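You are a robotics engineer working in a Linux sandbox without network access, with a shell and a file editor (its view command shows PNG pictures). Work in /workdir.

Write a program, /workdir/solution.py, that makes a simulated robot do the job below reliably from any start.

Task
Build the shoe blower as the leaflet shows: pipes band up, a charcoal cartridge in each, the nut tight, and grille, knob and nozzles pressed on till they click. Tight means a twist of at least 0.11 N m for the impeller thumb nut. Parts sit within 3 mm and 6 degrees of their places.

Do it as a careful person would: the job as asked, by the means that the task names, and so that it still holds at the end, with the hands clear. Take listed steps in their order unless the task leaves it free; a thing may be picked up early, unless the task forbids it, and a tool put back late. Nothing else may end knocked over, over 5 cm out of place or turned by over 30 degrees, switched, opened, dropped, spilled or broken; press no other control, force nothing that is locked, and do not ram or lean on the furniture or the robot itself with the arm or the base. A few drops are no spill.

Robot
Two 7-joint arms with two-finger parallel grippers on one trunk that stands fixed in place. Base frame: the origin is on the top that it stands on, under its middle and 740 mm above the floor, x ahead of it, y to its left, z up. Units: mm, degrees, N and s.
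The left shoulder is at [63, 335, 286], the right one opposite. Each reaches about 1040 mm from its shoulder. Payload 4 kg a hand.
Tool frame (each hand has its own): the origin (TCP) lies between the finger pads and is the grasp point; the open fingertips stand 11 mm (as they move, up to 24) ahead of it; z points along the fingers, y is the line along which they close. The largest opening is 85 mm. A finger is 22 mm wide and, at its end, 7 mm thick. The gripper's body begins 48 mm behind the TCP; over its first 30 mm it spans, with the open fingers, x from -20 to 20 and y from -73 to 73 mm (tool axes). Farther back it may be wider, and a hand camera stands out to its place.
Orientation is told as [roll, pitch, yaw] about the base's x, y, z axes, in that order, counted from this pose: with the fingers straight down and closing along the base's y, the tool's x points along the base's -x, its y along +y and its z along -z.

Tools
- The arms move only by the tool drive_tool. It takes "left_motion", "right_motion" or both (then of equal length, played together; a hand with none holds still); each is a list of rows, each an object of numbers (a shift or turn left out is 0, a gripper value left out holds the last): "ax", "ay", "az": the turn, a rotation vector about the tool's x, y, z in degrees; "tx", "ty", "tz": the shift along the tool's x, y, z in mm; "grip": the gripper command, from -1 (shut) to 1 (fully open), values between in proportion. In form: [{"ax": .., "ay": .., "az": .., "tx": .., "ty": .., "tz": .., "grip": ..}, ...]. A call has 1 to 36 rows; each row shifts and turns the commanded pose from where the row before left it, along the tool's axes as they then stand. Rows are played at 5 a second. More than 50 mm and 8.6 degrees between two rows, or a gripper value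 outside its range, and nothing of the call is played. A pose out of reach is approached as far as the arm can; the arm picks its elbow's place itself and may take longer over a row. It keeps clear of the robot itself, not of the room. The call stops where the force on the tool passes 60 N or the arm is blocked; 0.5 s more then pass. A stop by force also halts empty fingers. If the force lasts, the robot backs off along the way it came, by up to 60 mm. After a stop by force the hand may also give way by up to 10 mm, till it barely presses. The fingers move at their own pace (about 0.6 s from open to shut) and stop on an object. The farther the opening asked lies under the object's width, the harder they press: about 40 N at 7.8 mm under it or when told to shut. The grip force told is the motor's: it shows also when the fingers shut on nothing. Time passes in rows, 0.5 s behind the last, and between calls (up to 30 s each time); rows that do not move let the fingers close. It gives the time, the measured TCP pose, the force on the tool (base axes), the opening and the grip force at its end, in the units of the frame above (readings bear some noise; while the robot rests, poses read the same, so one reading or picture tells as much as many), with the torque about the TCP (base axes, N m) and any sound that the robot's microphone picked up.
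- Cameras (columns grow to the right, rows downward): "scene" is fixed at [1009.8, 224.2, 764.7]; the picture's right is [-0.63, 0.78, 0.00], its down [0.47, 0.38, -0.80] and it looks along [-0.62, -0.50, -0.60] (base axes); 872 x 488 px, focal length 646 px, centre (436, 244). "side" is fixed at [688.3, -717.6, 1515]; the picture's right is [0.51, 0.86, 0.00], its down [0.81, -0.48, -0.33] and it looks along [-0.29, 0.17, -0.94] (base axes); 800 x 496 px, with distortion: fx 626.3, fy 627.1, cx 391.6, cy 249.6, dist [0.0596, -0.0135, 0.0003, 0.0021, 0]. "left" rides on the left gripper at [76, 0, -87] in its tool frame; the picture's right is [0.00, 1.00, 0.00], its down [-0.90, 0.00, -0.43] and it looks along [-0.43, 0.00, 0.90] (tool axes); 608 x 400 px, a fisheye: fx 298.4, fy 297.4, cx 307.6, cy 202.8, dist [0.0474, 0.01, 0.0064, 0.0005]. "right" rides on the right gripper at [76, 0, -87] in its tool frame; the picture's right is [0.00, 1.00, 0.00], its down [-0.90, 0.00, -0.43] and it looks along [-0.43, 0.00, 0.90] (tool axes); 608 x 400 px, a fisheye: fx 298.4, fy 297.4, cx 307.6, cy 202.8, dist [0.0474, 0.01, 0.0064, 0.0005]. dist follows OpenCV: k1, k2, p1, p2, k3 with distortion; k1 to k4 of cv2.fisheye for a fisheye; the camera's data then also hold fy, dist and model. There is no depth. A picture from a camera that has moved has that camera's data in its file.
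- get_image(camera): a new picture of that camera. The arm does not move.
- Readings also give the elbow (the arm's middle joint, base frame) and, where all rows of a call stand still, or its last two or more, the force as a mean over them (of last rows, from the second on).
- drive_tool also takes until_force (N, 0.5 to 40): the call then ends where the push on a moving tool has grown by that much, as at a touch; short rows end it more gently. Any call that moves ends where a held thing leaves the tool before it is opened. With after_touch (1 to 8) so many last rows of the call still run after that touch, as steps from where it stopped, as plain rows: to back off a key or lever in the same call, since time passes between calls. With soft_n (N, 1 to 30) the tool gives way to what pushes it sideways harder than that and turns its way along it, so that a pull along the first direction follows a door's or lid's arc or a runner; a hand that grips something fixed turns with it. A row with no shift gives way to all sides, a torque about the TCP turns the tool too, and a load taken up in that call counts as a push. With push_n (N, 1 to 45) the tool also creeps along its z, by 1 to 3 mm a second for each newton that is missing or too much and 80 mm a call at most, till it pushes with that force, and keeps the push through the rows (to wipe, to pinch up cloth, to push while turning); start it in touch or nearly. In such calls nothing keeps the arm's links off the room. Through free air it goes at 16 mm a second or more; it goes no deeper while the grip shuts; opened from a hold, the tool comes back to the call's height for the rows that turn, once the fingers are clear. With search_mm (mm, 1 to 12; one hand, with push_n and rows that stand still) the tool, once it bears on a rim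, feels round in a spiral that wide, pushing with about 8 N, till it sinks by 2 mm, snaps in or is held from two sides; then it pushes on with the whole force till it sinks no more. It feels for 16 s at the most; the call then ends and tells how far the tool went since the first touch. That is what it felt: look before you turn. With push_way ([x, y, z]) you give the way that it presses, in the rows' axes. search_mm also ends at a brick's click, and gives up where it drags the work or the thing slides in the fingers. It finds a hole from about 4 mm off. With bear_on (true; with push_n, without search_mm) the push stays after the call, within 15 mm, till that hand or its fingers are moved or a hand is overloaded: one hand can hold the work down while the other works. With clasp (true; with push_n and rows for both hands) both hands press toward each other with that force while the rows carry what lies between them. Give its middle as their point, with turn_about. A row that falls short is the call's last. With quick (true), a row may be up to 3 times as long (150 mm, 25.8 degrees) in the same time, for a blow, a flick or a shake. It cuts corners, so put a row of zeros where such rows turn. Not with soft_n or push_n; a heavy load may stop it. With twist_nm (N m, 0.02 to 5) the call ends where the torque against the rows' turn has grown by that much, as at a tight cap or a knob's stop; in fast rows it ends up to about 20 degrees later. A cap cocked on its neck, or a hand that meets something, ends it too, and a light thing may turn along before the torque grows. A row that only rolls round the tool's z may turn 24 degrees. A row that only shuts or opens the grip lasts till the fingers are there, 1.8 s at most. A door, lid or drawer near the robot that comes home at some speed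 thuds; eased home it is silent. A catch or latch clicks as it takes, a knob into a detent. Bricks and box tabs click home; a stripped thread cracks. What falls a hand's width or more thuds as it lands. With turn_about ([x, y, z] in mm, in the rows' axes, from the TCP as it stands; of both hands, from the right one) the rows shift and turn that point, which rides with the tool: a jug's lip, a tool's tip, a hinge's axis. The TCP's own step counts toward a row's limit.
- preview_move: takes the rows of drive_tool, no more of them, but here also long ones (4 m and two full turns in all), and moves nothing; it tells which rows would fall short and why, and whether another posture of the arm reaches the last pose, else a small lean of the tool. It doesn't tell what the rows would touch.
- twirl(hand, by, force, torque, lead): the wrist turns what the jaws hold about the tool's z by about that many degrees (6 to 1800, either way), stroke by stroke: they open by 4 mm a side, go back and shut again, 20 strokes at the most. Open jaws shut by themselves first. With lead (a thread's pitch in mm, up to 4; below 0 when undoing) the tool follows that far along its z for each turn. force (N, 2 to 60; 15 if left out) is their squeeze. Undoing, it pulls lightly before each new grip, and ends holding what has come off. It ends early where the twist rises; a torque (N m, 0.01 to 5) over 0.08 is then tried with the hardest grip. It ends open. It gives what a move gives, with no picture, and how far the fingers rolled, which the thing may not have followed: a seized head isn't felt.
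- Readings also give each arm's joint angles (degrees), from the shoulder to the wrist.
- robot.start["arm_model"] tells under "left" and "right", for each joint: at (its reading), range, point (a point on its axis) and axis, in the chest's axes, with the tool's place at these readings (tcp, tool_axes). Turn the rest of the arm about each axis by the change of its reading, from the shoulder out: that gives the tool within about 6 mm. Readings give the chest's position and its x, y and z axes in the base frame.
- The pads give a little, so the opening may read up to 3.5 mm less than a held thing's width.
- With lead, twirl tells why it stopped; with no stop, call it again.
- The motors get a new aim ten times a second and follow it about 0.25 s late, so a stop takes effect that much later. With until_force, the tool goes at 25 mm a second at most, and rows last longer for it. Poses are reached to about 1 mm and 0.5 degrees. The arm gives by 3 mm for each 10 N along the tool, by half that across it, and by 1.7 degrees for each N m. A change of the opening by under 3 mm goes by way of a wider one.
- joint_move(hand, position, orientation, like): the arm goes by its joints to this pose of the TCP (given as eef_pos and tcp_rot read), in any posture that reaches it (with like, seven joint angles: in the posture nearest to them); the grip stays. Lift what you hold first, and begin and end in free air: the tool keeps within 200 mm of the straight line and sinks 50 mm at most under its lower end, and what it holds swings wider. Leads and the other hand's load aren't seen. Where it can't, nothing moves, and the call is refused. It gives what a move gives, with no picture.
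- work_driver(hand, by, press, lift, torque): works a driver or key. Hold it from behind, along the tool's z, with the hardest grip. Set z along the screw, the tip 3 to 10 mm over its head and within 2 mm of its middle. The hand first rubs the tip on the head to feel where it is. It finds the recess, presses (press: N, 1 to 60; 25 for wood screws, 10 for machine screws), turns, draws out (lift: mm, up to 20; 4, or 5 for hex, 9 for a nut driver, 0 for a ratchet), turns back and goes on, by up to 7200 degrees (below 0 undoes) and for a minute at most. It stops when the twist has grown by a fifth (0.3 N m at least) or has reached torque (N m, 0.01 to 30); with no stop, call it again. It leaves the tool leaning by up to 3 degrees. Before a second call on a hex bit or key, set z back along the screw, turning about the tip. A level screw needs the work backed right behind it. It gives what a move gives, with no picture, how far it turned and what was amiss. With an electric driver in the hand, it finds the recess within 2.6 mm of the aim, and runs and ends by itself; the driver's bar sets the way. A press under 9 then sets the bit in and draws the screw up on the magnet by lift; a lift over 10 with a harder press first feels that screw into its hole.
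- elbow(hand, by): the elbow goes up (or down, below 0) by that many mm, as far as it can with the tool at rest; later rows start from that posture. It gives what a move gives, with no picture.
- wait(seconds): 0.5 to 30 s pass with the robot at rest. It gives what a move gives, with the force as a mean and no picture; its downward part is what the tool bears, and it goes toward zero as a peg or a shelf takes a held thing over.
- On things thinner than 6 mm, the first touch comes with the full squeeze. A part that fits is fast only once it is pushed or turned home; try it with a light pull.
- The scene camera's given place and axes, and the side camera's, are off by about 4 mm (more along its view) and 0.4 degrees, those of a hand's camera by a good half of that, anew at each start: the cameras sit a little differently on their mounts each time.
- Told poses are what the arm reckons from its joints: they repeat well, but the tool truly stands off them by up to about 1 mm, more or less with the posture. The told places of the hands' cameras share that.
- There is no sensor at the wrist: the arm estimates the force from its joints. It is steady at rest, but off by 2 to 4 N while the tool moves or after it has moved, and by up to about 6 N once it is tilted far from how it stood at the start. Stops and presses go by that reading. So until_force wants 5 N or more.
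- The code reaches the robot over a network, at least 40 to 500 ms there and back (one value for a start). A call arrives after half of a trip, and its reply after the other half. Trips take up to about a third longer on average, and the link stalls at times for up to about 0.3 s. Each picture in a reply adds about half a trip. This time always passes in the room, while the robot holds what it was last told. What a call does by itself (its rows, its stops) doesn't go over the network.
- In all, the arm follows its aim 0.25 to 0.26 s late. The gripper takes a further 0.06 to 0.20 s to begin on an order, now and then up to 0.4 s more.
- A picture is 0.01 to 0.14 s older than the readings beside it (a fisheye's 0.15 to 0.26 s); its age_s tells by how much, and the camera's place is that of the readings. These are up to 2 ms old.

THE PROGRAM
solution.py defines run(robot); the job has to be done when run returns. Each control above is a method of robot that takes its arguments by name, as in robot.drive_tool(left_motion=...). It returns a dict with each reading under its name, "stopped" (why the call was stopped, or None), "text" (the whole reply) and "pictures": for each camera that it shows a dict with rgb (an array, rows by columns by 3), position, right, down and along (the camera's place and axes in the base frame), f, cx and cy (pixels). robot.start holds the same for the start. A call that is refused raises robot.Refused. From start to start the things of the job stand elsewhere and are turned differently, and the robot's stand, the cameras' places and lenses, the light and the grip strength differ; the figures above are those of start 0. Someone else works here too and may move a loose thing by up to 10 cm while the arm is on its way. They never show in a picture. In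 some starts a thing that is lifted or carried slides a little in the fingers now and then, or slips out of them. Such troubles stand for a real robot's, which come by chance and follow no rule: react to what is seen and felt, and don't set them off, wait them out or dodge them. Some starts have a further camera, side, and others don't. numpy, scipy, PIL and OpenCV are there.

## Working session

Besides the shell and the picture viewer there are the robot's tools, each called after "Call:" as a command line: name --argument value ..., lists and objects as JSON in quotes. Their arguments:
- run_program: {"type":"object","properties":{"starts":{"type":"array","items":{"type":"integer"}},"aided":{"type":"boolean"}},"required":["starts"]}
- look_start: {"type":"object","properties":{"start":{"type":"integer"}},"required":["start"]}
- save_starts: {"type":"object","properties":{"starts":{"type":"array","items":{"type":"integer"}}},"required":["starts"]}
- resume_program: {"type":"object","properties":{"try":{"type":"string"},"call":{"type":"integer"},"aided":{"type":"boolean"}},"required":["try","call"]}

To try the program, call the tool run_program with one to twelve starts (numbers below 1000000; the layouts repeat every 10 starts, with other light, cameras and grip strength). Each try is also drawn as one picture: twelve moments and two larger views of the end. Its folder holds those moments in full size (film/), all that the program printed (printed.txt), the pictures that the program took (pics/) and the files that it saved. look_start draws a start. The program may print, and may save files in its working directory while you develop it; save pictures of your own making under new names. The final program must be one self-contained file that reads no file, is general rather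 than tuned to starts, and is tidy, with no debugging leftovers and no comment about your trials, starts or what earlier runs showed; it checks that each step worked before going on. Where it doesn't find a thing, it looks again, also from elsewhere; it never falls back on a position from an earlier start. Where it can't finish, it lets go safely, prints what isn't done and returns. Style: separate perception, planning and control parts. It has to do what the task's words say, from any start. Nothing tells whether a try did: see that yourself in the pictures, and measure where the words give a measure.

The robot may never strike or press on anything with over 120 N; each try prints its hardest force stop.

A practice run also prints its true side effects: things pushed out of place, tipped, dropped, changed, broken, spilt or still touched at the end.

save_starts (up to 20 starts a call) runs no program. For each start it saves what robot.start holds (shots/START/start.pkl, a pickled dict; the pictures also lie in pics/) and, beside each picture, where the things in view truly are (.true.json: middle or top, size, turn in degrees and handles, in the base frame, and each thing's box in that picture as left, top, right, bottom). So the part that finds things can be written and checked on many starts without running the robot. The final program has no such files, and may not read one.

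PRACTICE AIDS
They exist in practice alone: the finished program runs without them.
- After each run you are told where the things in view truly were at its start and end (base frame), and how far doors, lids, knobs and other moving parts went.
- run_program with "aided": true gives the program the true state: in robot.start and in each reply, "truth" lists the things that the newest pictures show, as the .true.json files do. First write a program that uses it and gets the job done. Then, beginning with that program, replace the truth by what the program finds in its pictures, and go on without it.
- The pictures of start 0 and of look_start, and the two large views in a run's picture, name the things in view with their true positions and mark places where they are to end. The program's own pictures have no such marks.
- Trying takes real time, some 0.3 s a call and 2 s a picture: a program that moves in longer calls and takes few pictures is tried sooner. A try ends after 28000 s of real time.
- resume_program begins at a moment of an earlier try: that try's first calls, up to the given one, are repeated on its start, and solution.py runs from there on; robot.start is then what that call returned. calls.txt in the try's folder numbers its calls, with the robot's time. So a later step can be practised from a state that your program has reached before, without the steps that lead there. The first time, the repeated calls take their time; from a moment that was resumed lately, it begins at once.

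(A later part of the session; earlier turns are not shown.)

Call:
run_program --starts '[10,12]' --aided true

```text
start 10: the program ran to its end; ended at 375 s after 151 calls; force stops 0; side effects: none; picture: runs/014_start10/film.png
truly, at the start (base frame, mm): blower base middle [235.0, -328.0, 45.0], turned 81.0 degrees; fan impeller middle [375.0, -553.0, 9.0], turned 103.0 degrees; fan cowl middle [293.0, -548.0, 23.0], turned 105.0 degrees; filter pad middle [233.0, -662.0, 7.0], turned 87.0 degrees; air pipe middle [194.0, -91.0, 75.0], turned 118.0 degrees; charcoal cartridge middle [379.0, -132.0, 20.0], turned 97.0 degrees; air pipe middle [164.0, -34.0, 75.0], turned 118.0 degrees; charcoal cartridge middle [379.0, -36.0, 20.0], turned 117.0 degrees; air pipe middle [133.0, 23.0, 75.0], turned 118.0 degrees; charcoal cartridge middle [394.0, 40.0, 20.0], turned 100.0 degrees; air pipe middle [102.0, 80.0, 75.0], turned 118.0 degrees; charcoal cartridge middle [437.0, 47.0, 20.0], turned 83.0 degrees; impeller thumb nut middle [442.0, -547.0, 6.0], turned 109.0 degrees; intake grille middle [182.0, -566.0, 7.0], turned 89.0 degrees; timer knob middle [141.0, -649.0, 9.0], turned 97.0 degrees; air nozzle middle [272.0, -119.0, 22.0], turned 77.0 degrees
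truly, at the end (base frame, mm): blower base middle [233.0, -328.0, 45.0], turned 80.0 degrees; fan impeller middle [264.0, -379.0, 70.0], turned 123.0 degrees; fan cowl middle [293.0, -548.0, 23.0], turned 105.0 degrees; filter pad middle [233.0, -662.0, 7.0], turned 87.0 degrees; air pipe middle [194.0, -91.0, 75.0], turned 118.0 degrees; charcoal cartridge middle [379.0, -132.0, 20.0], turned 97.0 degrees; air pipe middle [164.0, -34.0, 75.0], turned 118.0 degrees; charcoal cartridge middle [379.0, -36.0, 20.0], turned 117.0 degrees; air pipe middle [133.0, 23.0, 75.0], turned 118.0 degrees; charcoal cartridge middle [394.0, 40.0, 20.0], turned 100.0 degrees; air pipe middle [102.0, 80.0, 75.0], turned 118.0 degrees; charcoal cartridge middle [437.0, 47.0, 20.0], turned 83.0 degrees; impeller thumb nut middle [264.0, -379.0, 85.0], turned 104.0 degrees; intake grille middle [182.0, -566.0, 7.0], turned 89.0 degrees; timer knob middle [141.0, -649.0, 9.0], turned 97.0 degrees; air nozzle middle [272.0, -119.0, 22.0], turned 77.0 degrees

start 12: the program ran to its end; ended at 293 s after 125 calls; force stops 0; side effects: none; picture: runs/014_start12/film.png
truly, at the start (base frame, mm): blower base middle [318.0, -355.0, 45.0], turned 81.0 degrees; fan impeller middle [476.0, -447.0, 9.0], turned 108.0 degrees; fan cowl middle [353.0, -575.0, 23.0], turned 91.0 degrees; filter pad middle [396.0, -692.0, 7.0], turned 107.0 degrees; air pipe middle [93.0, -184.0, 75.0], turned 70.0 degrees; charcoal cartridge middle [382.0, -140.0, 20.0], turned 74.0 degrees; air pipe middle [115.0, -123.0, 75.0], turned 70.0 degrees; charcoal cartridge middle [329.0, -98.0, 20.0], turned 100.0 degrees; air pipe middle [137.0, -62.0, 75.0], turned 70.0 degrees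; charcoal cartridge middle [487.0, 9.0, 20.0], turned 101.0 degrees; air pipe middle [158.0, 0.0, 75.0], turned 70.0 degrees; charcoal cartridge middle [416.0, -5.0, 20.0], turned 59.0 degrees; impeller thumb nut middle [468.0, -636.0, 6.0], turned 123.0 degrees; intake grille middle [243.0, -568.0, 7.0], turned 88.0 degrees; timer knob middle [266.0, -706.0, 9.0], turned 123.0 degrees; air nozzle middle [243.0, -87.0, 22.0], turned 103.0 degrees
truly, at the end (base frame, mm): blower base middle [318.0, -355.0, 45.0], turned 81.0 degrees; fan impeller middle [476.0, -447.0, 9.0], turned 108.0 degrees; fan cowl middle [353.0, -575.0, 23.0], turned 91.0 degrees; filter pad middle [396.0, -692.0, 7.0], turned 107.0 degrees; air pipe middle [93.0, -184.0, 75.0], turned 70.0 degrees; charcoal cartridge middle [382.0, -140.0, 20.0], turned 74.0 degrees; air pipe middle [115.0, -123.0, 75.0], turned 70.0 degrees; charcoal cartridge middle [329.0, -98.0, 20.0], turned 100.0 degrees; air pipe middle [137.0, -62.0, 75.0], turned 70.0 degrees; charcoal cartridge middle [487.0, 9.0, 20.0], turned 101.0 degrees; air pipe middle [158.0, 0.0, 75.0], turned 70.0 degrees; charcoal cartridge middle [416.0, -5.0, 20.0], turned 59.0 degrees; impeller thumb nut middle [468.0, -636.0, 6.0], turned 123.0 degrees; intake grille middle [243.0, -568.0, 7.0], turned 88.0 degrees; timer knob middle [266.0, -706.0, 9.0], turned 123.0 degrees; air nozzle middle [243.0, -87.0, 22.0], turned 103.0 degrees
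Stopped: the base was not seen clearly. Not done: tighten the nut, fit a impeller, fit a nut.
```

```bash
cd /workdir; ls; ls runs | tail; wc -l src/*.py dev/*
```

```text
__pycache__
dev
pics
runs
shots
solution.py
src
start0
009_start7
010_start7
011_start17
012_start7
013_start0
013_start1
013_start2
013_start3
014_start10
014_start12
    46 src/00_head.py
   121 src/10_kit.py
   536 src/20_perception.py
   162 src/30_planning.py
    95 src/40_control.py
   361 src/50_job.py
   100 dev/arm0.py
    48 dev/ba_base.py
     3 dev/build.sh
     4 dev/ed.py
    19 dev/ev.py
    83 dev/geo.py
    15 dev/holds.py
    16 dev/mont.py
    14 dev/ov.py
    22 dev/prof.py
    32 dev/prof2.py
     3 dev/seg.sh
    75 dev/spy.py
    24 dev/sum.py
    23 dev/t_base.py
    15 dev/t_bench.py
    15 dev/t_bias.py
    25 dev/t_detect.py
    14 dev/t_hold.py
    29 dev/t_noz.py
    10 dev/vm.py
    58 dev/x0.py
    38 dev/xlib.py
  2006 total
```

```bash
cd /workdir; cat src/00_head.py src/10_kit.py src/20_perception.py
```

```text
"""Builds the shoe blower in the leaflet's order.

Units are mm, degrees, N and s; places are in the robot's base frame.
The file has five parts: the kit, perception, planning, control and the job.
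"""
from contextlib import suppress
from dataclasses import dataclass, field, replace
from functools import cached_property, partial
from itertools import combinations, product

import cv2
import numpy as np
from scipy.spatial.transform import Rotation


class Trouble(Exception):
    """A step that did not work out."""


def turn(axis, degrees):
    return Rotation.from_euler(axis, degrees, degrees=True).as_matrix()


def wrap(degrees):
    return (degrees + 180.0) % 360.0 - 180.0


def bearing(vector):
    return np.degrees(np.arctan2(vector[1], vector[0]))


def toward(degrees):
    angle = np.radians(degrees)
    return np.stack([np.cos(angle), np.sin(angle), np.zeros_like(angle)], -1)


def point(xy, z):
    return np.array([xy[0], xy[1], z], float)


def gap(a, b):
    """Level distance between two places."""
    return float(np.hypot(a[0] - b[0], a[1] - b[1]))


UP = np.array([0.0, 0.0, 1.0])


# ------------------------------------------------------------------ The kit

# How the picture changes across an edge.
ANY, BRIGHTER, DARKER, REDDER, GREENER = 0, 1, -1, 2, -2


@dataclass(frozen=True)
class Kind:
    """A kind of part. All of them are round and stand on their foot."""
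    name: str
    colour: str
    profile: tuple       # its outer shape from the foot up, as radius and height
    face: tuple          # radii at which its top shows its colour
    tips: float          # height of the fingertips over its foot when it is gripped
    mouth: float         # height of its foot where it first meets its mate
    seat: float          # height of its foot when it is home
    rims: tuple = ()     # edges on its top: radius, depth, and the step from inside to outside
    bands: tuple = ()    # edges on its wall: height, and the step from above to below
    foot: float = 0.0    # height of its foot where it is laid out
    sunk: float = 0.0    # how much of it its mate hides
    squash: float = 0.0  # how much narrower the fingers may make it
    clicks: bool = False

    @cached_property
    def radius(self):
        return max(radius for radius, _ in self.profile)

    @cached_property
    def height(self):
        return self.profile[-1][1]

    @cached_property
    def shoulder(self):
        """Height at which its upright wall ends."""
        return max(z for radius, z in self.profile if radius > self.radius - 1.5)


def drum(radius, height, lower_bevel, upper_bevel):
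    return ((radius - lower_bevel, 0), (radius, lower_bevel),
            (radius, height - upper_bevel), (radius - upper_bevel, height))


def dome(radius, bottom, top):
    return tuple((radius * np.cos(angle), bottom + (top - bottom) * np.sin(angle))
                 for angle in np.linspace(0, 1.5, 16))


IMPELLER = Kind("impeller", "red", drum(22.8, 18, 0.1, 0.1), face=(5, 14, 21), tips=5, mouth=90, seat=61,
                rims=((19.3, 0, ANY), (6.85, 0, ANY), (3.25, 0, BRIGHTER)))
NUT = Kind("nut", "pale", drum(10.9, 12, 0.3, 0.55), face=(6, 8), tips=3, mouth=90, seat=85,
           rims=((3.05, 0, BRIGHTER),))
COWL = Kind("cowl", "dark", drum(28.9, 46, 1.2, 0.4), face=(22, 26.5), tips=25, mouth=91, seat=58,
            rims=((20.6, 4, ANY),), sunk=7)
PAD = Kind("filter pad", "yellow", drum(24.45, 14, 0.45, 0.9), face=(6, 14, 21), tips=5.8, mouth=104, seat=99.5,
           sunk=4, squash=15)
GRILLE = Kind("grille", "teal", drum(28.75, 14, 0.1, 0.2), face=(5, 13, 20, 26.5), tips=3, mouth=114, seat=104,
              rims=((25.35, 0, BRIGHTER), (21.4, 0, DARKER), (18.15, 0, BRIGHTER), (14.4, 0, DARKER),
                    (11.2, 0, BRIGHTER)), clicks=True)
KNOB = Kind("knob", "dark", drum(14.9, 18, 0.55, 1.4), face=(4, 9, 12.5), tips=2.5, mouth=74, seat=60, clicks=True)
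PIPE = Kind("pipe", "grey", drum(15.95, 130, 1.4, 0.1), face=(14.2,), tips=96, mouth=78, seat=58,
            rims=((12.35, 0, BRIGHTER),), bands=((104.2, REDDER), (112.1, GREENER)), foot=10, sunk=20)
CARTRIDGE = Kind("cartridge", "dark", drum(11.7, 40, 1.5, 0.8), face=(4, 9), tips=28, mouth=188, seat=162,
                 bands=((6.85, BRIGHTER), (33.35, DARKER), (38.6, BRIGHTER)), sunk=26)
NOZZLE = Kind("nozzle", "teal", ((20.5, 0), *dome(20, 27.4, 46)), face=(6, 12, 17), tips=6, mouth=193, seat=178,
              clicks=True)
KINDS = (IMPELLER, NUT, COWL, PAD, GRILLE, KNOB, PIPE, CARTRIDGE, NOZZLE)

# The base in its own frame: x along the row of sockets, y toward them.
DECK_Z, DECK_HALF = 58.0, np.array([155.0, 83.0])
FAN, TIMER = (-45.0, -38.0), (85.0, -38.0)
SOCKETS = [(x, 47.8) for x in (-117.0, -39.0, 39.0, 117.0)]
RING_RADIUS, RING_Z, SHAFT_Z = 33.3, 64.3, 90.0
SOCKET_BORE, SOCKET_RADIUS, SOCKET_Z = 16.2, 21.0, 78.1

# The leaflet's steps: which part goes where on the base.
STEPS = ([(kind, FAN) for kind in (IMPELLER, NUT, COWL, PAD, GRILLE)] + [(KNOB, TIMER)]
         + [(kind, socket) for kind in (PIPE, CARTRIDGE, NOZZLE) for socket in SOCKETS])
NUT_HOME, NUT_TURNS, NUT_TWIST = 79.0, 6, 0.2


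@dataclass(eq=False)
class Part:
    kind: Kind
    at: np.ndarray       # middle of its foot
    score: float = 1.0

    @property
    def column(self):
        """The upright cylinder that it fills: x, y, radius, bottom, top."""
        return (*self.at[:2], self.kind.radius, self.at[2], self.at[2] + self.kind.height)


@dataclass(frozen=True)
class Base:
    at: np.ndarray
    yaw: float

    def place(self, xy, z=0.0):
        return self.at + turn("z", self.yaw) @ point(xy, z)

    def distance(self, points):
        """How far these points are from its body, which is taken as wide as its skirt."""
        own = (points - self.at) @ turn("z", self.yaw)
        return np.linalg.norm(np.maximum(np.abs(own) - (*DECK_HALF, DECK_Z), 0), axis=-1)


def tip_ahead(opening):
    """How far the fingertips stand ahead of the TCP."""
    return 24.3 - 13.3 * (opening / 85.0) ** 2.5


def gripper_shapes(opening):
    """Convex shapes that enclose the gripper, by their corners in the tool frame."""
    half, tip = opening / 2, tip_ahead(opening)
    finger = [(11, half, tip), (11, half + 7, tip), (14, half + 21, tip - 28), (14, half, tip - 55)]
    links = [(20, half, tip - 38), (20, half + 42, tip - 38), (20, 75, -65), (20, half, -65)]
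    palm = [(20, 0, -47), (20, 75, -47), (40, 75, -75), (40, 0, -75)]
    return [np.array([(face * x, side * y, z) for x, y, z in shape for face in (-1, 1)])
            for shape in (finger, links, palm) for side in (-1, 1)]


# --------------------------------------------------------------- Perception

def ramp(x, low, high):
    return np.clip((x - low) / (high - low), 0.0, 1.0)


def circle(count):
    return toward(np.arange(count) * 360.0 / count)


class View:
    """One picture of a hand's fisheye camera, with the camera's geometry."""

    def __init__(self, picture, mount, wood):
        self.rgb, self.wood = picture["rgb"], wood
        self.focal = np.array([picture["f"], picture["fy"]])
        self.centre = np.array([picture["cx"], picture["cy"]])
        self.dist = np.array(picture["dist"])
        self.told_at = np.array(picture["position"], float)
        axes = np.column_stack([picture[name] for name in ("right", "down", "along")])
        self.told_axes = Rotation.from_matrix(axes).as_matrix()
        self.remount(mount)
        self.free = np.zeros(self.rgb.shape[:2], np.uint8)
        self.free[4:-4, 4:-4] = 1

    def remount(self, mount):
        """Corrects the told place of the camera by a shift and a turn in its own axes."""
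        self.at = self.told_at + self.told_axes @ mount[:3]
        self.axes = self.told_axes @ Rotation.from_rotvec(mount[3:], degrees=True).as_matrix()

    def _stretch(self, angle):
        return 1.0 + sum(k * angle ** (2 * n + 2) for n, k in enumerate(self.dist))

    def project(self, points):
        seen = (points - self.at) @ self.axes
        side = np.hypot(seen[..., 0], seen[..., 1]) + 1e-9
        angle = np.arctan2(side, seen[..., 2])
        return seen[..., :2] * (angle * self._stretch(angle) / side)[..., None] * self.focal + self.centre

    def rays(self, pixels):
        flat = (pixels - self.centre) / self.focal
        side = angle = np.linalg.norm(flat, axis=-1) + 1e-9
        for _ in range(6):
            angle = side / self._stretch(angle)
        return np.column_stack([flat * (np.sin(angle) / side)[:, None], np.cos(angle)]) @ self.axes.T

    def lift(self, pixels, z):
        """Where the rays of these pixels come down to the height z."""
        rays = self.rays(pixels)
        return self.at + rays * ((z - self.at[2]) / np.minimum(rays[:, 2], -1e-3))[:, None]

    def hide(self, points, margin=3):
        """Takes the outline round these points out of use."""
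        hull = cv2.convexHull(np.clip(self.project(points), -2000, 2000).astype(np.int32))
        cv2.fillConvexPoly(self.free, hull, 0)
        cv2.polylines(self.free, [hull], True, 0, 2 * margin)

    def hide_hand(self, at, axes, opening):
        for corners in gripper_shapes(opening):
            self.hide(at + corners @ axes.T)

    def hide_part(self, kind, foot, axes):
        self.hide(foot + np.vstack([radius * circle(24) + z * UP for radius, z in kind.profile]) @ axes.T)

    def read(self, image, points):
        """The image's values at these points, nan where it does not show them."""
        u, v = np.moveaxis(np.rint(self.project(points)).astype(int), -1, 0)
        u, v = np.clip(u, 0, image.shape[1] - 1), np.clip(v, 0, image.shape[0] - 1)
        return np.where(self.free[v, u] > 0, image[v, u], np.nan)

    @cached_property
    def tones(self):
        """Logarithms of red over green, of blue over green and of green."""
        logs = np.log(cv2.GaussianBlur(self.rgb.astype(np.float32), (0, 0), 0.7) + 3)
        return np.dstack([logs[..., 0] - logs[..., 1], logs[..., 2] - logs[..., 1], logs[..., 1]])

    @cached_property
    def colours(self):
        """How far each pixel has each colour, judged against the table's wood."""
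        red, blue, light = np.moveaxis(self.tones - self.wood, -1, 0)
        maps = {"red": ramp(red, 0.1, 0.22),
                "yellow": ramp(-blue, 0.2, 0.32) * ramp(light, 0.1, 0.3),
                "teal": ramp(-red, 0.33, 0.45) * ramp(-blue, -0.5, -0.4) * ramp(-self.tones[..., 0], 0.08, 0.16)}
        plain = 1 - np.max(list(maps.values()), axis=0)
        maps["grey"] = plain * np.maximum(ramp(2.06 * blue - 1.76 * red, 0.5, 0.8), ramp(-light, 0.8, 1.1))
        maps["dark"] = maps["grey"] * (1 - ramp(light, 0.15, 0.35))
        maps["pale"] = maps["grey"] * ramp(light, 0.0, 0.2)
        maps["wood"] = plain - maps["grey"]
        return maps

    @cached_property
    def grain(self):
        return np.abs(cv2.Laplacian(self.tones[..., 2].copy(), cv2.CV_32F))

    @cached_property
    def slopes(self):
        """The picture's slopes to the right and downward, raised where it is dark."""
        smooth = cv2.GaussianBlur(self.rgb.astype(np.float32), (0, 0), 0.7)
        gain = np.sqrt(138 / (cv2.GaussianBlur(smooth.mean(-1), (0, 0), 6) + 10))[..., None]
        return [cv2.Scharr(smooth, cv2.CV_32F, dx, 1 - dx, scale=1 / 32) * gain for dx in (1, 0)]

    @cached_property
    def texture(self):
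        """The way that the edges run at each pixel, whichever side is the brighter."""
        du, dv = self.slopes
        doubled = np.dstack([(du ** 2 - dv ** 2).mean(-1), (2 * du * dv).mean(-1)])
        size = np.sqrt(np.linalg.norm(doubled, axis=-1, keepdims=True)) + 4
        return doubled * np.minimum(size, 12) / size ** 2

    def edge_strength(self, pixels, normals, steps):
        """Strength of the edges across the normals, for pixels given as edges by samples by 2."""
        grid = pixels.astype(np.float32)
        du, dv = (cv2.remap(slope, grid, None, cv2.INTER_CUBIC) for slope in self.slopes)
        across = du * normals[:, None, :1] + dv * normals[:, None, 1:]
        sizes, signs = np.abs(steps)[:, None], np.sign(steps)[:, None]
        return np.select([sizes == BRIGHTER, sizes == REDDER],
                         [signs * across.mean(-1), signs * (across[..., 0] - across[..., 1])],
                         np.sqrt((across ** 2).mean(-1)))


def wood_tone(views):
    """The table's colour, from the brown pixels around the robot's foot."""
    grid = np.stack(np.meshgrid(np.arange(0, 450, 6.0), np.arange(-600, 600, 6.0), 0.0), -1).reshape(-1, 3)
    tones = np.vstack([np.column_stack([view.read(view.tones[..., k], grid) for k in range(3)])
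                       for view in views])
    brown = tones[tones[:, 0] - tones[:, 1] > 0.3]
    if len(brown) < 200:
        raise Trouble("the table is not in view")
    return np.median(brown, axis=0)


def share(values, unseen=0.0):
    """Mean over the last axis, with a given value for what is not seen."""
    return np.where(np.isnan(values), unseen, values).mean(-1)


def blocked(eye, points, columns):
    """Which of the points are hidden from the eye by upright cylinders."""
    hidden = np.zeros(len(points), bool)
    rays = eye - points
    for x, y, radius, bottom, top in columns:
        first, last = (np.clip((z - points[:, 2]) / rays[:, 2], 0, 1) for z in (bottom, top))
        offset = (x, y) - points[:, :2]
        nearest = (offset * rays[:, :2]).sum(1) / ((rays[:, :2] ** 2).sum(1) + 1e-9)
        miss = offset - np.clip(nearest, first, last)[:, None] * rays[:, :2]
        hidden |= (last > first + 1e-3) & (np.linalg.norm(miss, axis=1) < radius + 1.5)
    return hidden


# An outline is an array of edge samples in a thing's own frame. Each row holds
# the point, the tangent, the outward normal and the step that the picture makes outward.

def edge_rows(points, tangents, normals, step):
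    return np.column_stack([points, np.broadcast_to(tangents, points.shape),
                            np.broadcast_to(normals, points.shape), np.full(len(points), step)])


def ring_edge(xy, radius, z, step):
    normals = circle(int(np.clip(3 * radius, 16, 60)))
    return edge_rows(point(xy, z) + radius * normals, np.cross(UP, normals), normals, step)


def facing(edge, eye):
    """Which samples have their outer side toward the eye."""
    return ((eye - edge[:, :3]) * edge[:, 6:9]).sum(1) > 0


def part_outline(kind, eye, sunk=0.0, narrowed=1.0):
    """The edges that a part shows to an eye, above the height sunk: its contour, its rims and its bands."""
    normals = circle(int(np.clip(4 * kind.radius, 48, 80)))
    radii, heights = np.array([(0, 0), *kind.profile, (0, kind.height)]).T
    front = np.diff(heights) * ((normals @ eye)[:, None] - radii[1:]) > np.diff(radii) * (eye[2] - heights[1:])
    side, corner = np.nonzero(front[:, :-1] != front[:, 1:])
    edges = [edge_rows(radii[corner + 1, None] * normals[side] + heights[corner + 1, None] * UP,
                       np.cross(UP, normals[side]), normals[side], ANY)]
< truncated lines 345-421 >
..., c = before[row, best], here[row, best], after[row, best]
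    shift = steps[1:-1][best] + 0.25 * (a - c) / np.minimum(a - 2 * b + c, -1e-6)
    found = peaks[row, best] > 3.0
    return outline[found], (pixels + shift[:, None] * across)[found], across[found], len(outline)


def fit(views, outline_of, at, axes, spread, reaches, mount=None):
    """Fits a thing's pose to its edges in the views, and the camera's mount too if one is given.

    spread tells how far it may be shifted along each of its axes and turned about each; 0 fixes that.
    """
    spread = np.r_[spread, np.zeros(6) if mount is None else (3, 3, 3, 0.3, 0.3, 0.3)]
    state, loose = np.r_[np.zeros(6), np.zeros(6) if mount is None else mount], np.flatnonzero(spread)

    def posed(values):
        return at + axes @ values[:3], axes @ turn("xyz", values[3:6])

    def misfit(values):
        (origin, frame), errors = posed(values), []
        for view, (samples, pixels, across, _) in zip(views, traces):
            if mount is not None:
                view.remount(values[6:])
            errors.append(((view.project(origin + samples[:, :3] @ frame.T) - pixels) * across).sum(1))
        return np.concatenate(errors)

    for reach in reaches:
        origin, frame = posed(state)
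        outlines = [outline_of((view.at - origin) @ frame) for view in views]
        traces = [trace(view, outline, origin, frame, reach) for view, outline in zip(views, outlines)]
        for _ in range(3):
            errors = misfit(state)
            slopes = np.column_stack([(misfit(state + 1e-3 * np.eye(12)[k]) - errors) / 1e-3 for k in loose])
            weights = 1 / (1 + (errors / (0.25 * reach)) ** 2) ** 2
            prior = 1 / spread[loose] ** 2
            state[loose] -= np.linalg.solve(slopes.T @ (slopes * weights[:, None]) + np.diag(prior),
                                            slopes.T @ (weights * errors) + prior * state[loose])
        errors = misfit(state)
    shown = sum(count for *_, count in traces)
    return Fit(*posed(state), state[6:], (np.abs(errors) < 0.7).sum() / max(shown, 1),
               shown / max(sum(map(len, outlines)), 1))


def top_face(kind, feet):
    """Points all over the tops of parts that stand at these places."""
    return (feet[:, None] + (0.6 * kind.shoulder + 0.4 * kind.height) * UP
            + np.vstack([radius * circle(16) for radius in kind.face]))


def colour_match(view, kind, feet):
    """How well the colours on and around each of these places suit a part that stands there."""
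    around, own, faces = circle(16), view.colours[kind.colour], top_face(kind, feet)
    face, tops = share(view.read(own, faces)), faces.mean(1, keepdims=True)
    margin = 2.0 + 0.008 * np.linalg.norm(view.at - tops, axis=2, keepdims=True)
    nearer = (view.at - feet) @ around.T > kind.radius + margin[..., 0]
    outside = np.where(nearer[..., None], feet[:, None], tops) + (kind.radius + margin) * around
    on_wood = share(view.read(view.colours["wood"], outside), 0.3)
    way = (view.at - feet) * (1, 1, 0)
    distance = np.linalg.norm(way, axis=1)
    overhead = distance - kind.radius < 0.25 * (view.at[2] - tops[:, 0, 2])

    def wall(image, heights):
        return view.read(image, (feet + kind.radius * way / distance[:, None])[:, None] + np.outer(heights, UP))

    if kind is PIPE:
        band = share(wall(view.colours["teal"], np.linspace(106, 110, 5)))
        body = share(wall(own, (30, 50, 70, 90, 100, 122)), 0.7)
        return face * np.where(overhead, np.maximum(ramp(on_wood, 0.2, 0.6), band), ramp(band, 0, 0.5) * body)
    if kind is CARTRIDGE:
        light = np.nan_to_num(wall(view.tones[..., 2], (34.5, 36, 37.5, 22)))
        face = face * np.where(overhead, 0.8, ramp(light[:, :3].max(1) - light[:, 3], 0.3, 0.6))
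    if kind is NOZZLE:
        face = face * (1 - ramp(np.median(np.nan_to_num(view.read(view.grain, faces)), axis=1), 0.045, 0.09))
    return face * (1 - share(view.read(own, outside), 0.3)) * ramp(on_wood, 0.15, 0.55)


def strongest(view, outline_of, at, axes, shifts, tilts=(0.0,)):
    """Of these shifts along a thing's axes and tilts about its y, the pose with the strongest edges."""
    outline = outline_of((view.at - at) @ axes)
    _, across = pictured(view, outline, at, axes)
    waist, poses = outline[:, 2].mean() * UP, []
    shifts = np.array(list(product(*shifts)), float) @ axes.T
    for tilt in tilts:
        frame = axes @ turn("y", tilt)
        feet = at + (axes - frame) @ waist + shifts
        points = feet + (outline[:, :3] @ frame.T)[:, None]
        strength = view.edge_strength(view.project(points), across, outline[:, 9])
        scores = np.nansum(np.sqrt(np.clip(strength, 0, 25)) * view.read(view.free, points), axis=0)
        poses.append((scores.max(), feet[scores.argmax()], frame))
    return max(poses, key=lambda pose: pose[0])[1:]


def measure_part(view, kind, at, reach, sunk=0.0):
    """Fits an upright part that stands within reach of this foot."""
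    outline, steps = partial(part_outline, kind, sunk=sunk), np.linspace(-reach, reach, 15)
    at, axes = strongest(view, outline, at, np.eye(3), (steps, steps, [0]))
    return fit([view], outline, at, axes, (10, 10, 0.3, 0, 0, 0), (2.5, 1.5, 1.5))


class Hold:
    """A part in the fingers, whose y lies along their closing. It is followed from picture to picture."""

    def __init__(self, kind, view, foot, axes, opening):
        self.kind, self.origin, self.opening = kind, foot, opening
        model = partial(part_outline, kind, narrowed=opening / (2 * kind.radius) if kind.squash else 1.0)
        foot, axes = strongest(view, model, foot, axes, (np.linspace(-1.5, 1.5, 11), np.linspace(-2.4, 2.4, 17), [0]))
        found = fit([view], model, foot, axes, (5, 5, 0.3, 0, 0, 0), (2.5, 1.5, 1.5))
        self.edges, pixels, _, _ = trace(view, model((view.at - found.at) @ axes), found.at, axes, 1.5)
        depths = np.linalg.norm(found.at + self.edges[:, :3] @ axes.T - view.at, axis=1, keepdims=True)
        self.edges[:, :3] = (view.at + depths * view.rays(pixels) - found.at) @ axes
        self._keep(view, found)

    def outline(self, _eye):
        """Its edges just as they showed when it was gripped."""
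        return self.edges

    @property
    def tilt(self):
        """How far its top leans toward the camera's side."""
        return np.degrees(np.arctan2(-self.axes[2, 0], self.axes[2, 2]))

    def _keep(self, view, found):
        """Keeps its pose in a view and its looks in the picture, and takes it out of that view."""
        self.foot, self.axes = found.at, found.axes
        self.in_view = (found.at - view.at) @ view.axes, view.axes.T @ found.axes
        free = view.free.copy()
        view.hide_part(self.kind, self.foot, self.axes)
        self.pixels = np.nonzero(free[:-8] > view.free[:-8])
        self.looks = view.texture[self.pixels]

    def _shifted(self, view):
        """Whether it looks more like itself two or more pixels up or down the picture."""
        (rows, columns), shifts = self.pixels, np.arange(-8, 9)
        likeness = (view.texture[rows + shifts[:, None], columns] * self.looks).sum((1, 2))
        return abs(shifts[likeness.argmax()]) >= 2

    def track(self, view):
        """Finds the part in a new view, where it may have slid or tilted, and takes it out of that view."""
        self.foot, self.axes = view.at + view.axes @ self.in_view[0], view.axes @ self.in_view[1]
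        best = fit([view], self.outline, self.foot, self.axes, (0.01, 0.01, 0, 0, 0, 0), (1.5,))
        if self._shifted(view) or (self.kind is PIPE and best.support < 0.75):
            along, down, none = np.arange(-12, 12, 0.5), np.arange(-16, 8, 0.8), np.zeros(1)
            for xs, tilts in ((none, none), (along, none), (along, np.arange(-24, 25, 2))):
                foot, axes = strongest(view, self.outline, self.foot, self.axes, (xs, none, down), tilts)
                slid = fit([view], self.outline, foot, axes, (xs.max(), 2, 5, 0, tilts.max(), 0), (2.5, 1.5, 1.5))
                best = slid if slid.support > max(best.support + 0.15, 0.5) else best
            self._keep(view, best)
        else:
            view.hide_part(self.kind, self.foot, self.axes)


def find_kind(view, kind):
    """The parts of one kind that a view shows upright, as they are laid out."""
    rows, columns = np.nonzero(view.free[::2, ::2])
    feet = view.lift(2.0 * np.column_stack([columns, rows]), kind.foot + kind.shoulder) - kind.shoulder * UP
    drop = view.at[2] - kind.foot - kind.height
    feet = feet[np.linalg.norm((feet - view.at)[:, :2], axis=1) < 1.3 * drop]
    probes = feet[:, None] + kind.shoulder * UP + kind.face[-1] * circle(6)
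    feet = feet[share(view.read(view.colours[kind.colour], probes)) > 0.55]
    scores = colour_match(view, kind, feet)
    parts = []
    for _ in range(12):
        if len(feet) == 0 or scores.max() < 0.45:
            break
        at, score = feet[scores.argmax()], scores.max()
        scores = scores * (np.linalg.norm(feet - at, axis=1) > kind.radius)
        found = measure_part(view, kind, at, 4.5)
        if found.support > 0.35 and found.seen > 0.7:
            parts.append(Part(kind, point(found.at, kind.foot), 2 * score * min(found.support + 0.3, 1) - 1))
    return parts


def find_parts(view, base, columns):
    """The upright parts that a view shows beside the base; each spot goes to the kind that suits it best."""
    kept = []
    for part in sorted((p for kind in KINDS for p in find_kind(view, kind)), key=lambda p: -p.score):
        top = part.at + part.kind.shoulder * UP
        sight = np.linspace(top, view.at, 100)
        covered = blocked(view.at, np.array([top, top + 3 * UP]), columns + [p.column for p in kept]).any()
        if part.score > 0 and not covered and base.distance(sight).min() > 0 and base.distance(part.at) > 5:
            kept.append(part)
    return kept


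def search_base(view):
    """The likeliest place of the base in a view: a pale oblong with a dark fan on it."""
    cell, half = 3.0, 260
    steps = cell * np.arange(-half, half + 1)
    grid = np.stack(np.meshgrid(view.at[0] + steps, view.at[1] + steps, 0.0), -1)[:, :, 0]
    pale = view.read(view.colours["pale"], grid + DECK_Z * UP)
    clear = np.fmax(1 - pale, 1 - view.read(view.colours["pale"], grid))
    maps = [np.nan_to_num(2 * layer - 1).astype(np.float32) for layer in (pale, clear, 1 - pale)]
    corners = np.array([(1, 1), (-1, 1), (-1, -1), (1, -1), (1, 1)])

    def border(grow):
        ends = corners * (DECK_HALF + grow)
        return np.vstack([np.linspace(a, b, int(gap(a, b) / 16), endpoint=False) for a, b in zip(ends, ends[1:])])

    probes = [np.vstack([border(-6), np.add(FAN, 43 * circle(16)[:, :2])]), border(5),
              FAN + np.vstack([18 * circle(8), 31 * circle(8)])[:, :2]]
    span = half - 62
    window = slice(half - span, half + span + 1)
    best, best_score = None, -np.inf
    for yaw in np.arange(0, 360, 3.0):
        score = np.zeros((2 * span + 1,) * 2, np.float32)
        for layer, spots, weight in zip(maps, probes, (1.0, 1.0, 0.5)):
            for dx, dy in np.rint(spots @ turn("z", yaw)[:2, :2].T / cell).astype(int):
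                score += layer[window.start + dy:window.stop + dy,
                               window.start + dx:window.stop + dx] * (weight / len(spots))
        if score.max() > best_score:
            row, column = np.unravel_index(score.argmax(), score.shape)
            best, best_score = Base(grid[window, window][row, column], yaw), score.max()
    return best


def measure_base(view, base, columns, rough=False):
    """Fits the base, which stands near this place and carries these columns. A rough fit forgives the mount."""
    outline, steps = partial(base_outline, columns), np.arange(-15, 15.1, 1.5)
    at, axes = strongest(view, outline, base.at, turn("z", base.yaw), (steps, steps, [0]))
    spread = (50, 50, 5, 0.5, 0.5, 20) if rough else (50, 50, 0.5, 0, 0, 20)
    return fit([view], outline, at, axes, spread, (7.0, 4.0, 2.0, 1.5))


def measure_mount(views, base):
    """Fits the bare base and the camera's mount to views from all round."""
    apparent = [measure_base(view, base, []) for view in views]
    middle = point(np.mean([seen.at for seen in apparent], axis=0), 0)
    shift = np.mean([point(middle - seen.at, 0) @ view.axes for view, seen in zip(views, apparent)], axis=0)
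    return fit(views, partial(base_outline, []), middle, apparent[0].axes, (50, 50, 0.5, 0, 0, 20),
               (7.0, 4.0, 2.0, 1.5), np.r_[shift, 0, 0, 0])


@dataclass
class Bench:
    """What is known of the things on the table."""
    base: Base = None
    loose: list = field(default_factory=list)
    pegs: list = field(default_factory=list)      # columns of the rack's bare pegs
    done: list = field(default_factory=list)      # the steps that are done

    @property
    def mounted(self):
        """Columns of the mounted parts, in the base's own frame."""
        return [Part(kind, point(spot, NUT_HOME if kind is NUT else kind.seat)).column for kind, spot in self.done]

    @property
    def fixtures(self):
        """Columns of all that stands on the base."""
        own = self.mounted + [(*xy, SOCKET_RADIUS, DECK_Z, SOCKET_Z) for xy in SOCKETS]
        own += [(*FAN, RING_RADIUS, DECK_Z, RING_Z), (*FAN, 3, DECK_Z, SHAFT_Z), (*TIMER, 3, DECK_Z, KNOB.mouth)]
        return [(*self.base.place((x, y))[:2], *rest) for x, y, *rest in own]

    @property
    def columns(self):
        return self.fixtures + self.pegs + [part.column for part in self.loose]

    @property
    def tallest(self):
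        return max([PIPE.foot + PIPE.height] + [top for *_, top in self.mounted])

    def known(self, kind):
        return [part for part in self.loose if part.kind is kind]

    def lacks(self, kind):
        """How many more parts of this kind the remaining steps need than are known."""
        return sum(step[0] is kind and step not in self.done for step in STEPS) - len(self.known(kind))

    def forget(self, kind, at):
        self.loose = [part for part in self.loose if part.kind is not kind or gap(part.at, at) > kind.radius]

    def note(self, view):
        """Brings the loose parts up to date with a view, and returns those that it shows."""
        self.loose = [part for part in self.loose
                      if share(view.read(view.colours["wood"], top_face(part.kind, part.at[None])))[0] < 0.6]
        seen = find_parts(view, self.base, self.fixtures)
        for new in seen:
            for old in self.loose:
                if gap(old.at, new.at) < 0.8 * (old.kind.radius + new.kind.radius):
                    if old.kind is new.kind:
                        old.score, new.score = 0, min(old.score + new.score, 2)
                    else:
                        old.score, new.score = old.score - new.score, new.score - old.score
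            self.loose = [part for part in self.loose + [new] if part.score > 0]
        return seen
```

```bash
cd /workdir; sed -n 170,265p src/20_perception.py
```

```text
def part_outline(kind, eye, sunk=0.0, narrowed=1.0):
    """The edges that a part shows to an eye, above the height sunk: its contour, its rims and its bands."""
    normals = circle(int(np.clip(4 * kind.radius, 48, 80)))
    radii, heights = np.array([(0, 0), *kind.profile, (0, kind.height)]).T
    front = np.diff(heights) * ((normals @ eye)[:, None] - radii[1:]) > np.diff(radii) * (eye[2] - heights[1:])
    side, corner = np.nonzero(front[:, :-1] != front[:, 1:])
    edges = [edge_rows(radii[corner + 1, None] * normals[side] + heights[corner + 1, None] * UP,
                       np.cross(UP, normals[side]), normals[side], ANY)]
    if gap(eye, (0, 0)) > kind.radius + 8:
        aside = np.degrees(np.arccos(kind.radius / gap(eye, (0, 0))))
        wall = np.outer(np.arange(3, kind.shoulder - 2, 4.0), UP)
        edges += [edge_rows(kind.radius * normal + wall, UP, normal, ANY)
                  for normal in toward(bearing(eye) + np.array([aside, -aside]))]
    if eye[2] > kind.height + 30:
        edges += [ring_edge((0, 0), radius, kind.height - depth, step) for radius, depth, step in kind.rims]
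    for z, step in kind.bands:
        band = ring_edge((0, 0), kind.radius, z, step)
        band = band[facing(band, eye - 15 * band[:, 6:9])]
        edges.append(edge_rows(band[:, :3], band[:, 3:6], -UP, step))
    edges = np.vstack(edges)
    edges[:, [1, 4]] *= narrowed
    return edges[edges[:, 2] >= sunk]


def base_outline(columns, eye):
    """The edges that the base shows to an eye; columns are the parts mounted on it."""
    ring = ring_edge(FAN, RING_RADIUS, RING_Z, BRIGHTER)
    ring_foot = ring_edge(FAN, RING_RADIUS, DECK_Z + 0.3, BRIGHTER)
    edges = [ring[~facing(ring, eye)], ring_foot[facing(ring_foot, eye)],
             ring_edge(FAN, 24.75, DECK_Z + 0.3, BRIGHTER)]
    for axis in (0, 1):
        for side in (-1, 1):
            normal, tangent = side * np.eye(3)[axis], np.eye(3)[1 - axis]
            along = np.arange(8 - DECK_HALF[1 - axis], DECK_HALF[1 - axis] - 8, 4.0)
            points = normal * (DECK_HALF[axis] - 1.0) + along[:, None] * tangent + (DECK_Z - 2.5) * UP
            edge = edge_rows(points, tangent, normal, DARKER)
            edges.append(edge[~facing(edge, eye - 10 * normal)])
    edges = np.vstack(edges)
    edges = [edges[~blocked(eye, edges[:, :3], [(*xy, SOCKET_RADIUS, DECK_Z, SOCKET_Z) for xy in SOCKETS])]]
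    for xy in SOCKETS:
        hole = ring_edge(xy, 12.3, DECK_Z, BRIGHTER)
        mouth = hole[:, :3] + (eye - hole[:, :3]) * (SOCKET_Z - DECK_Z) / (eye[2] - DECK_Z)
        edges += [hole[np.linalg.norm(mouth[:, :2] - xy, axis=1) < SOCKET_BORE - 1.5],
                  ring_edge(xy, SOCKET_BORE, SOCKET_Z, BRIGHTER)]
    edges = np.vstack(edges)
    return edges[~blocked(eye, edges[:, :3], columns)]


@dataclass
class Fit:
    at: np.ndarray
    axes: np.ndarray
    mount: np.ndarray
    support: float       # share of the outline in view that lies on an edge
    seen: float          # share of the outline that is in view

    @property
    def as_base(self):
        return Base(point(self.at, 0), bearing(self.axes[:, 0]))


def pictured(view, outline, at, axes):
    """The pixels of an outline in this pose, and the way that leads outward across it at each."""
    points, tangents, normals = at + outline[:, :3] @ axes.T, outline[:, 3:6] @ axes.T, outline[:, 6:9] @ axes.T
    pixels = view.project(points)
    across = (view.project(points + 0.2 * tangents) - pixels)[:, ::-1] * (1, -1)
    across /= np.linalg.norm(across, axis=1, keepdims=True) + 1e-12
    return pixels, across * np.sign((across * (view.project(points + 0.2 * normals) - pixels)).sum(1))[:, None]


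def trace(view, outline, at, axes, reach):
    """Looks for an outline's edges within reach pixels of where they are due.

    Returns the samples that have one, its pixels, the way across it, and how many samples are in view.
    """
    outline = outline[~np.isnan(view.read(view.free, at + outline[:, :3] @ axes.T))]
    if len(outline) == 0:
        return outline, np.zeros((0, 2)), np.zeros((0, 2)), 0
    pixels, across = pictured(view, outline, at, axes)
    steps = np.arange(-reach - 0.5, reach + 0.51, 0.5)
    strength = view.edge_strength(pixels[:, None] + steps[:, None] * across[:, None], across, outline[:, 9])
    before, here, after = strength[:, :-2], strength[:, 1:-1], strength[:, 2:]
    peaks = np.where((here >= before) & (here > after), here, 0)
    row, best = np.arange(len(outline)), (peaks * (1 - 0.5 * (steps[1:-1] / reach) ** 2)).argmax(1)
    a, b, c = before[row, best], here[row, best], after[row, best]
    shift = steps[1:-1][best] + 0.25 * (a - c) / np.minimum(a - 2 * b + c, -1e-6)
    found = peaks[row, best] > 3.0
    return outline[found], (pixels + shift[:, None] * across)[found], across[found], len(outline)


def fit(views, outline_of, at, axes, spread, reaches, mount=None):
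    """Fits a thing's pose to its edges in the views, and the camera's mount too if one is given.

    spread tells how far it may be shifted along each of its axes and turned about each; 0 fixes that.
    """
    spread = np.r_[spread, np.zeros(6) if mount is None else (3, 3, 3, 0.3, 0.3, 0.3)]
```

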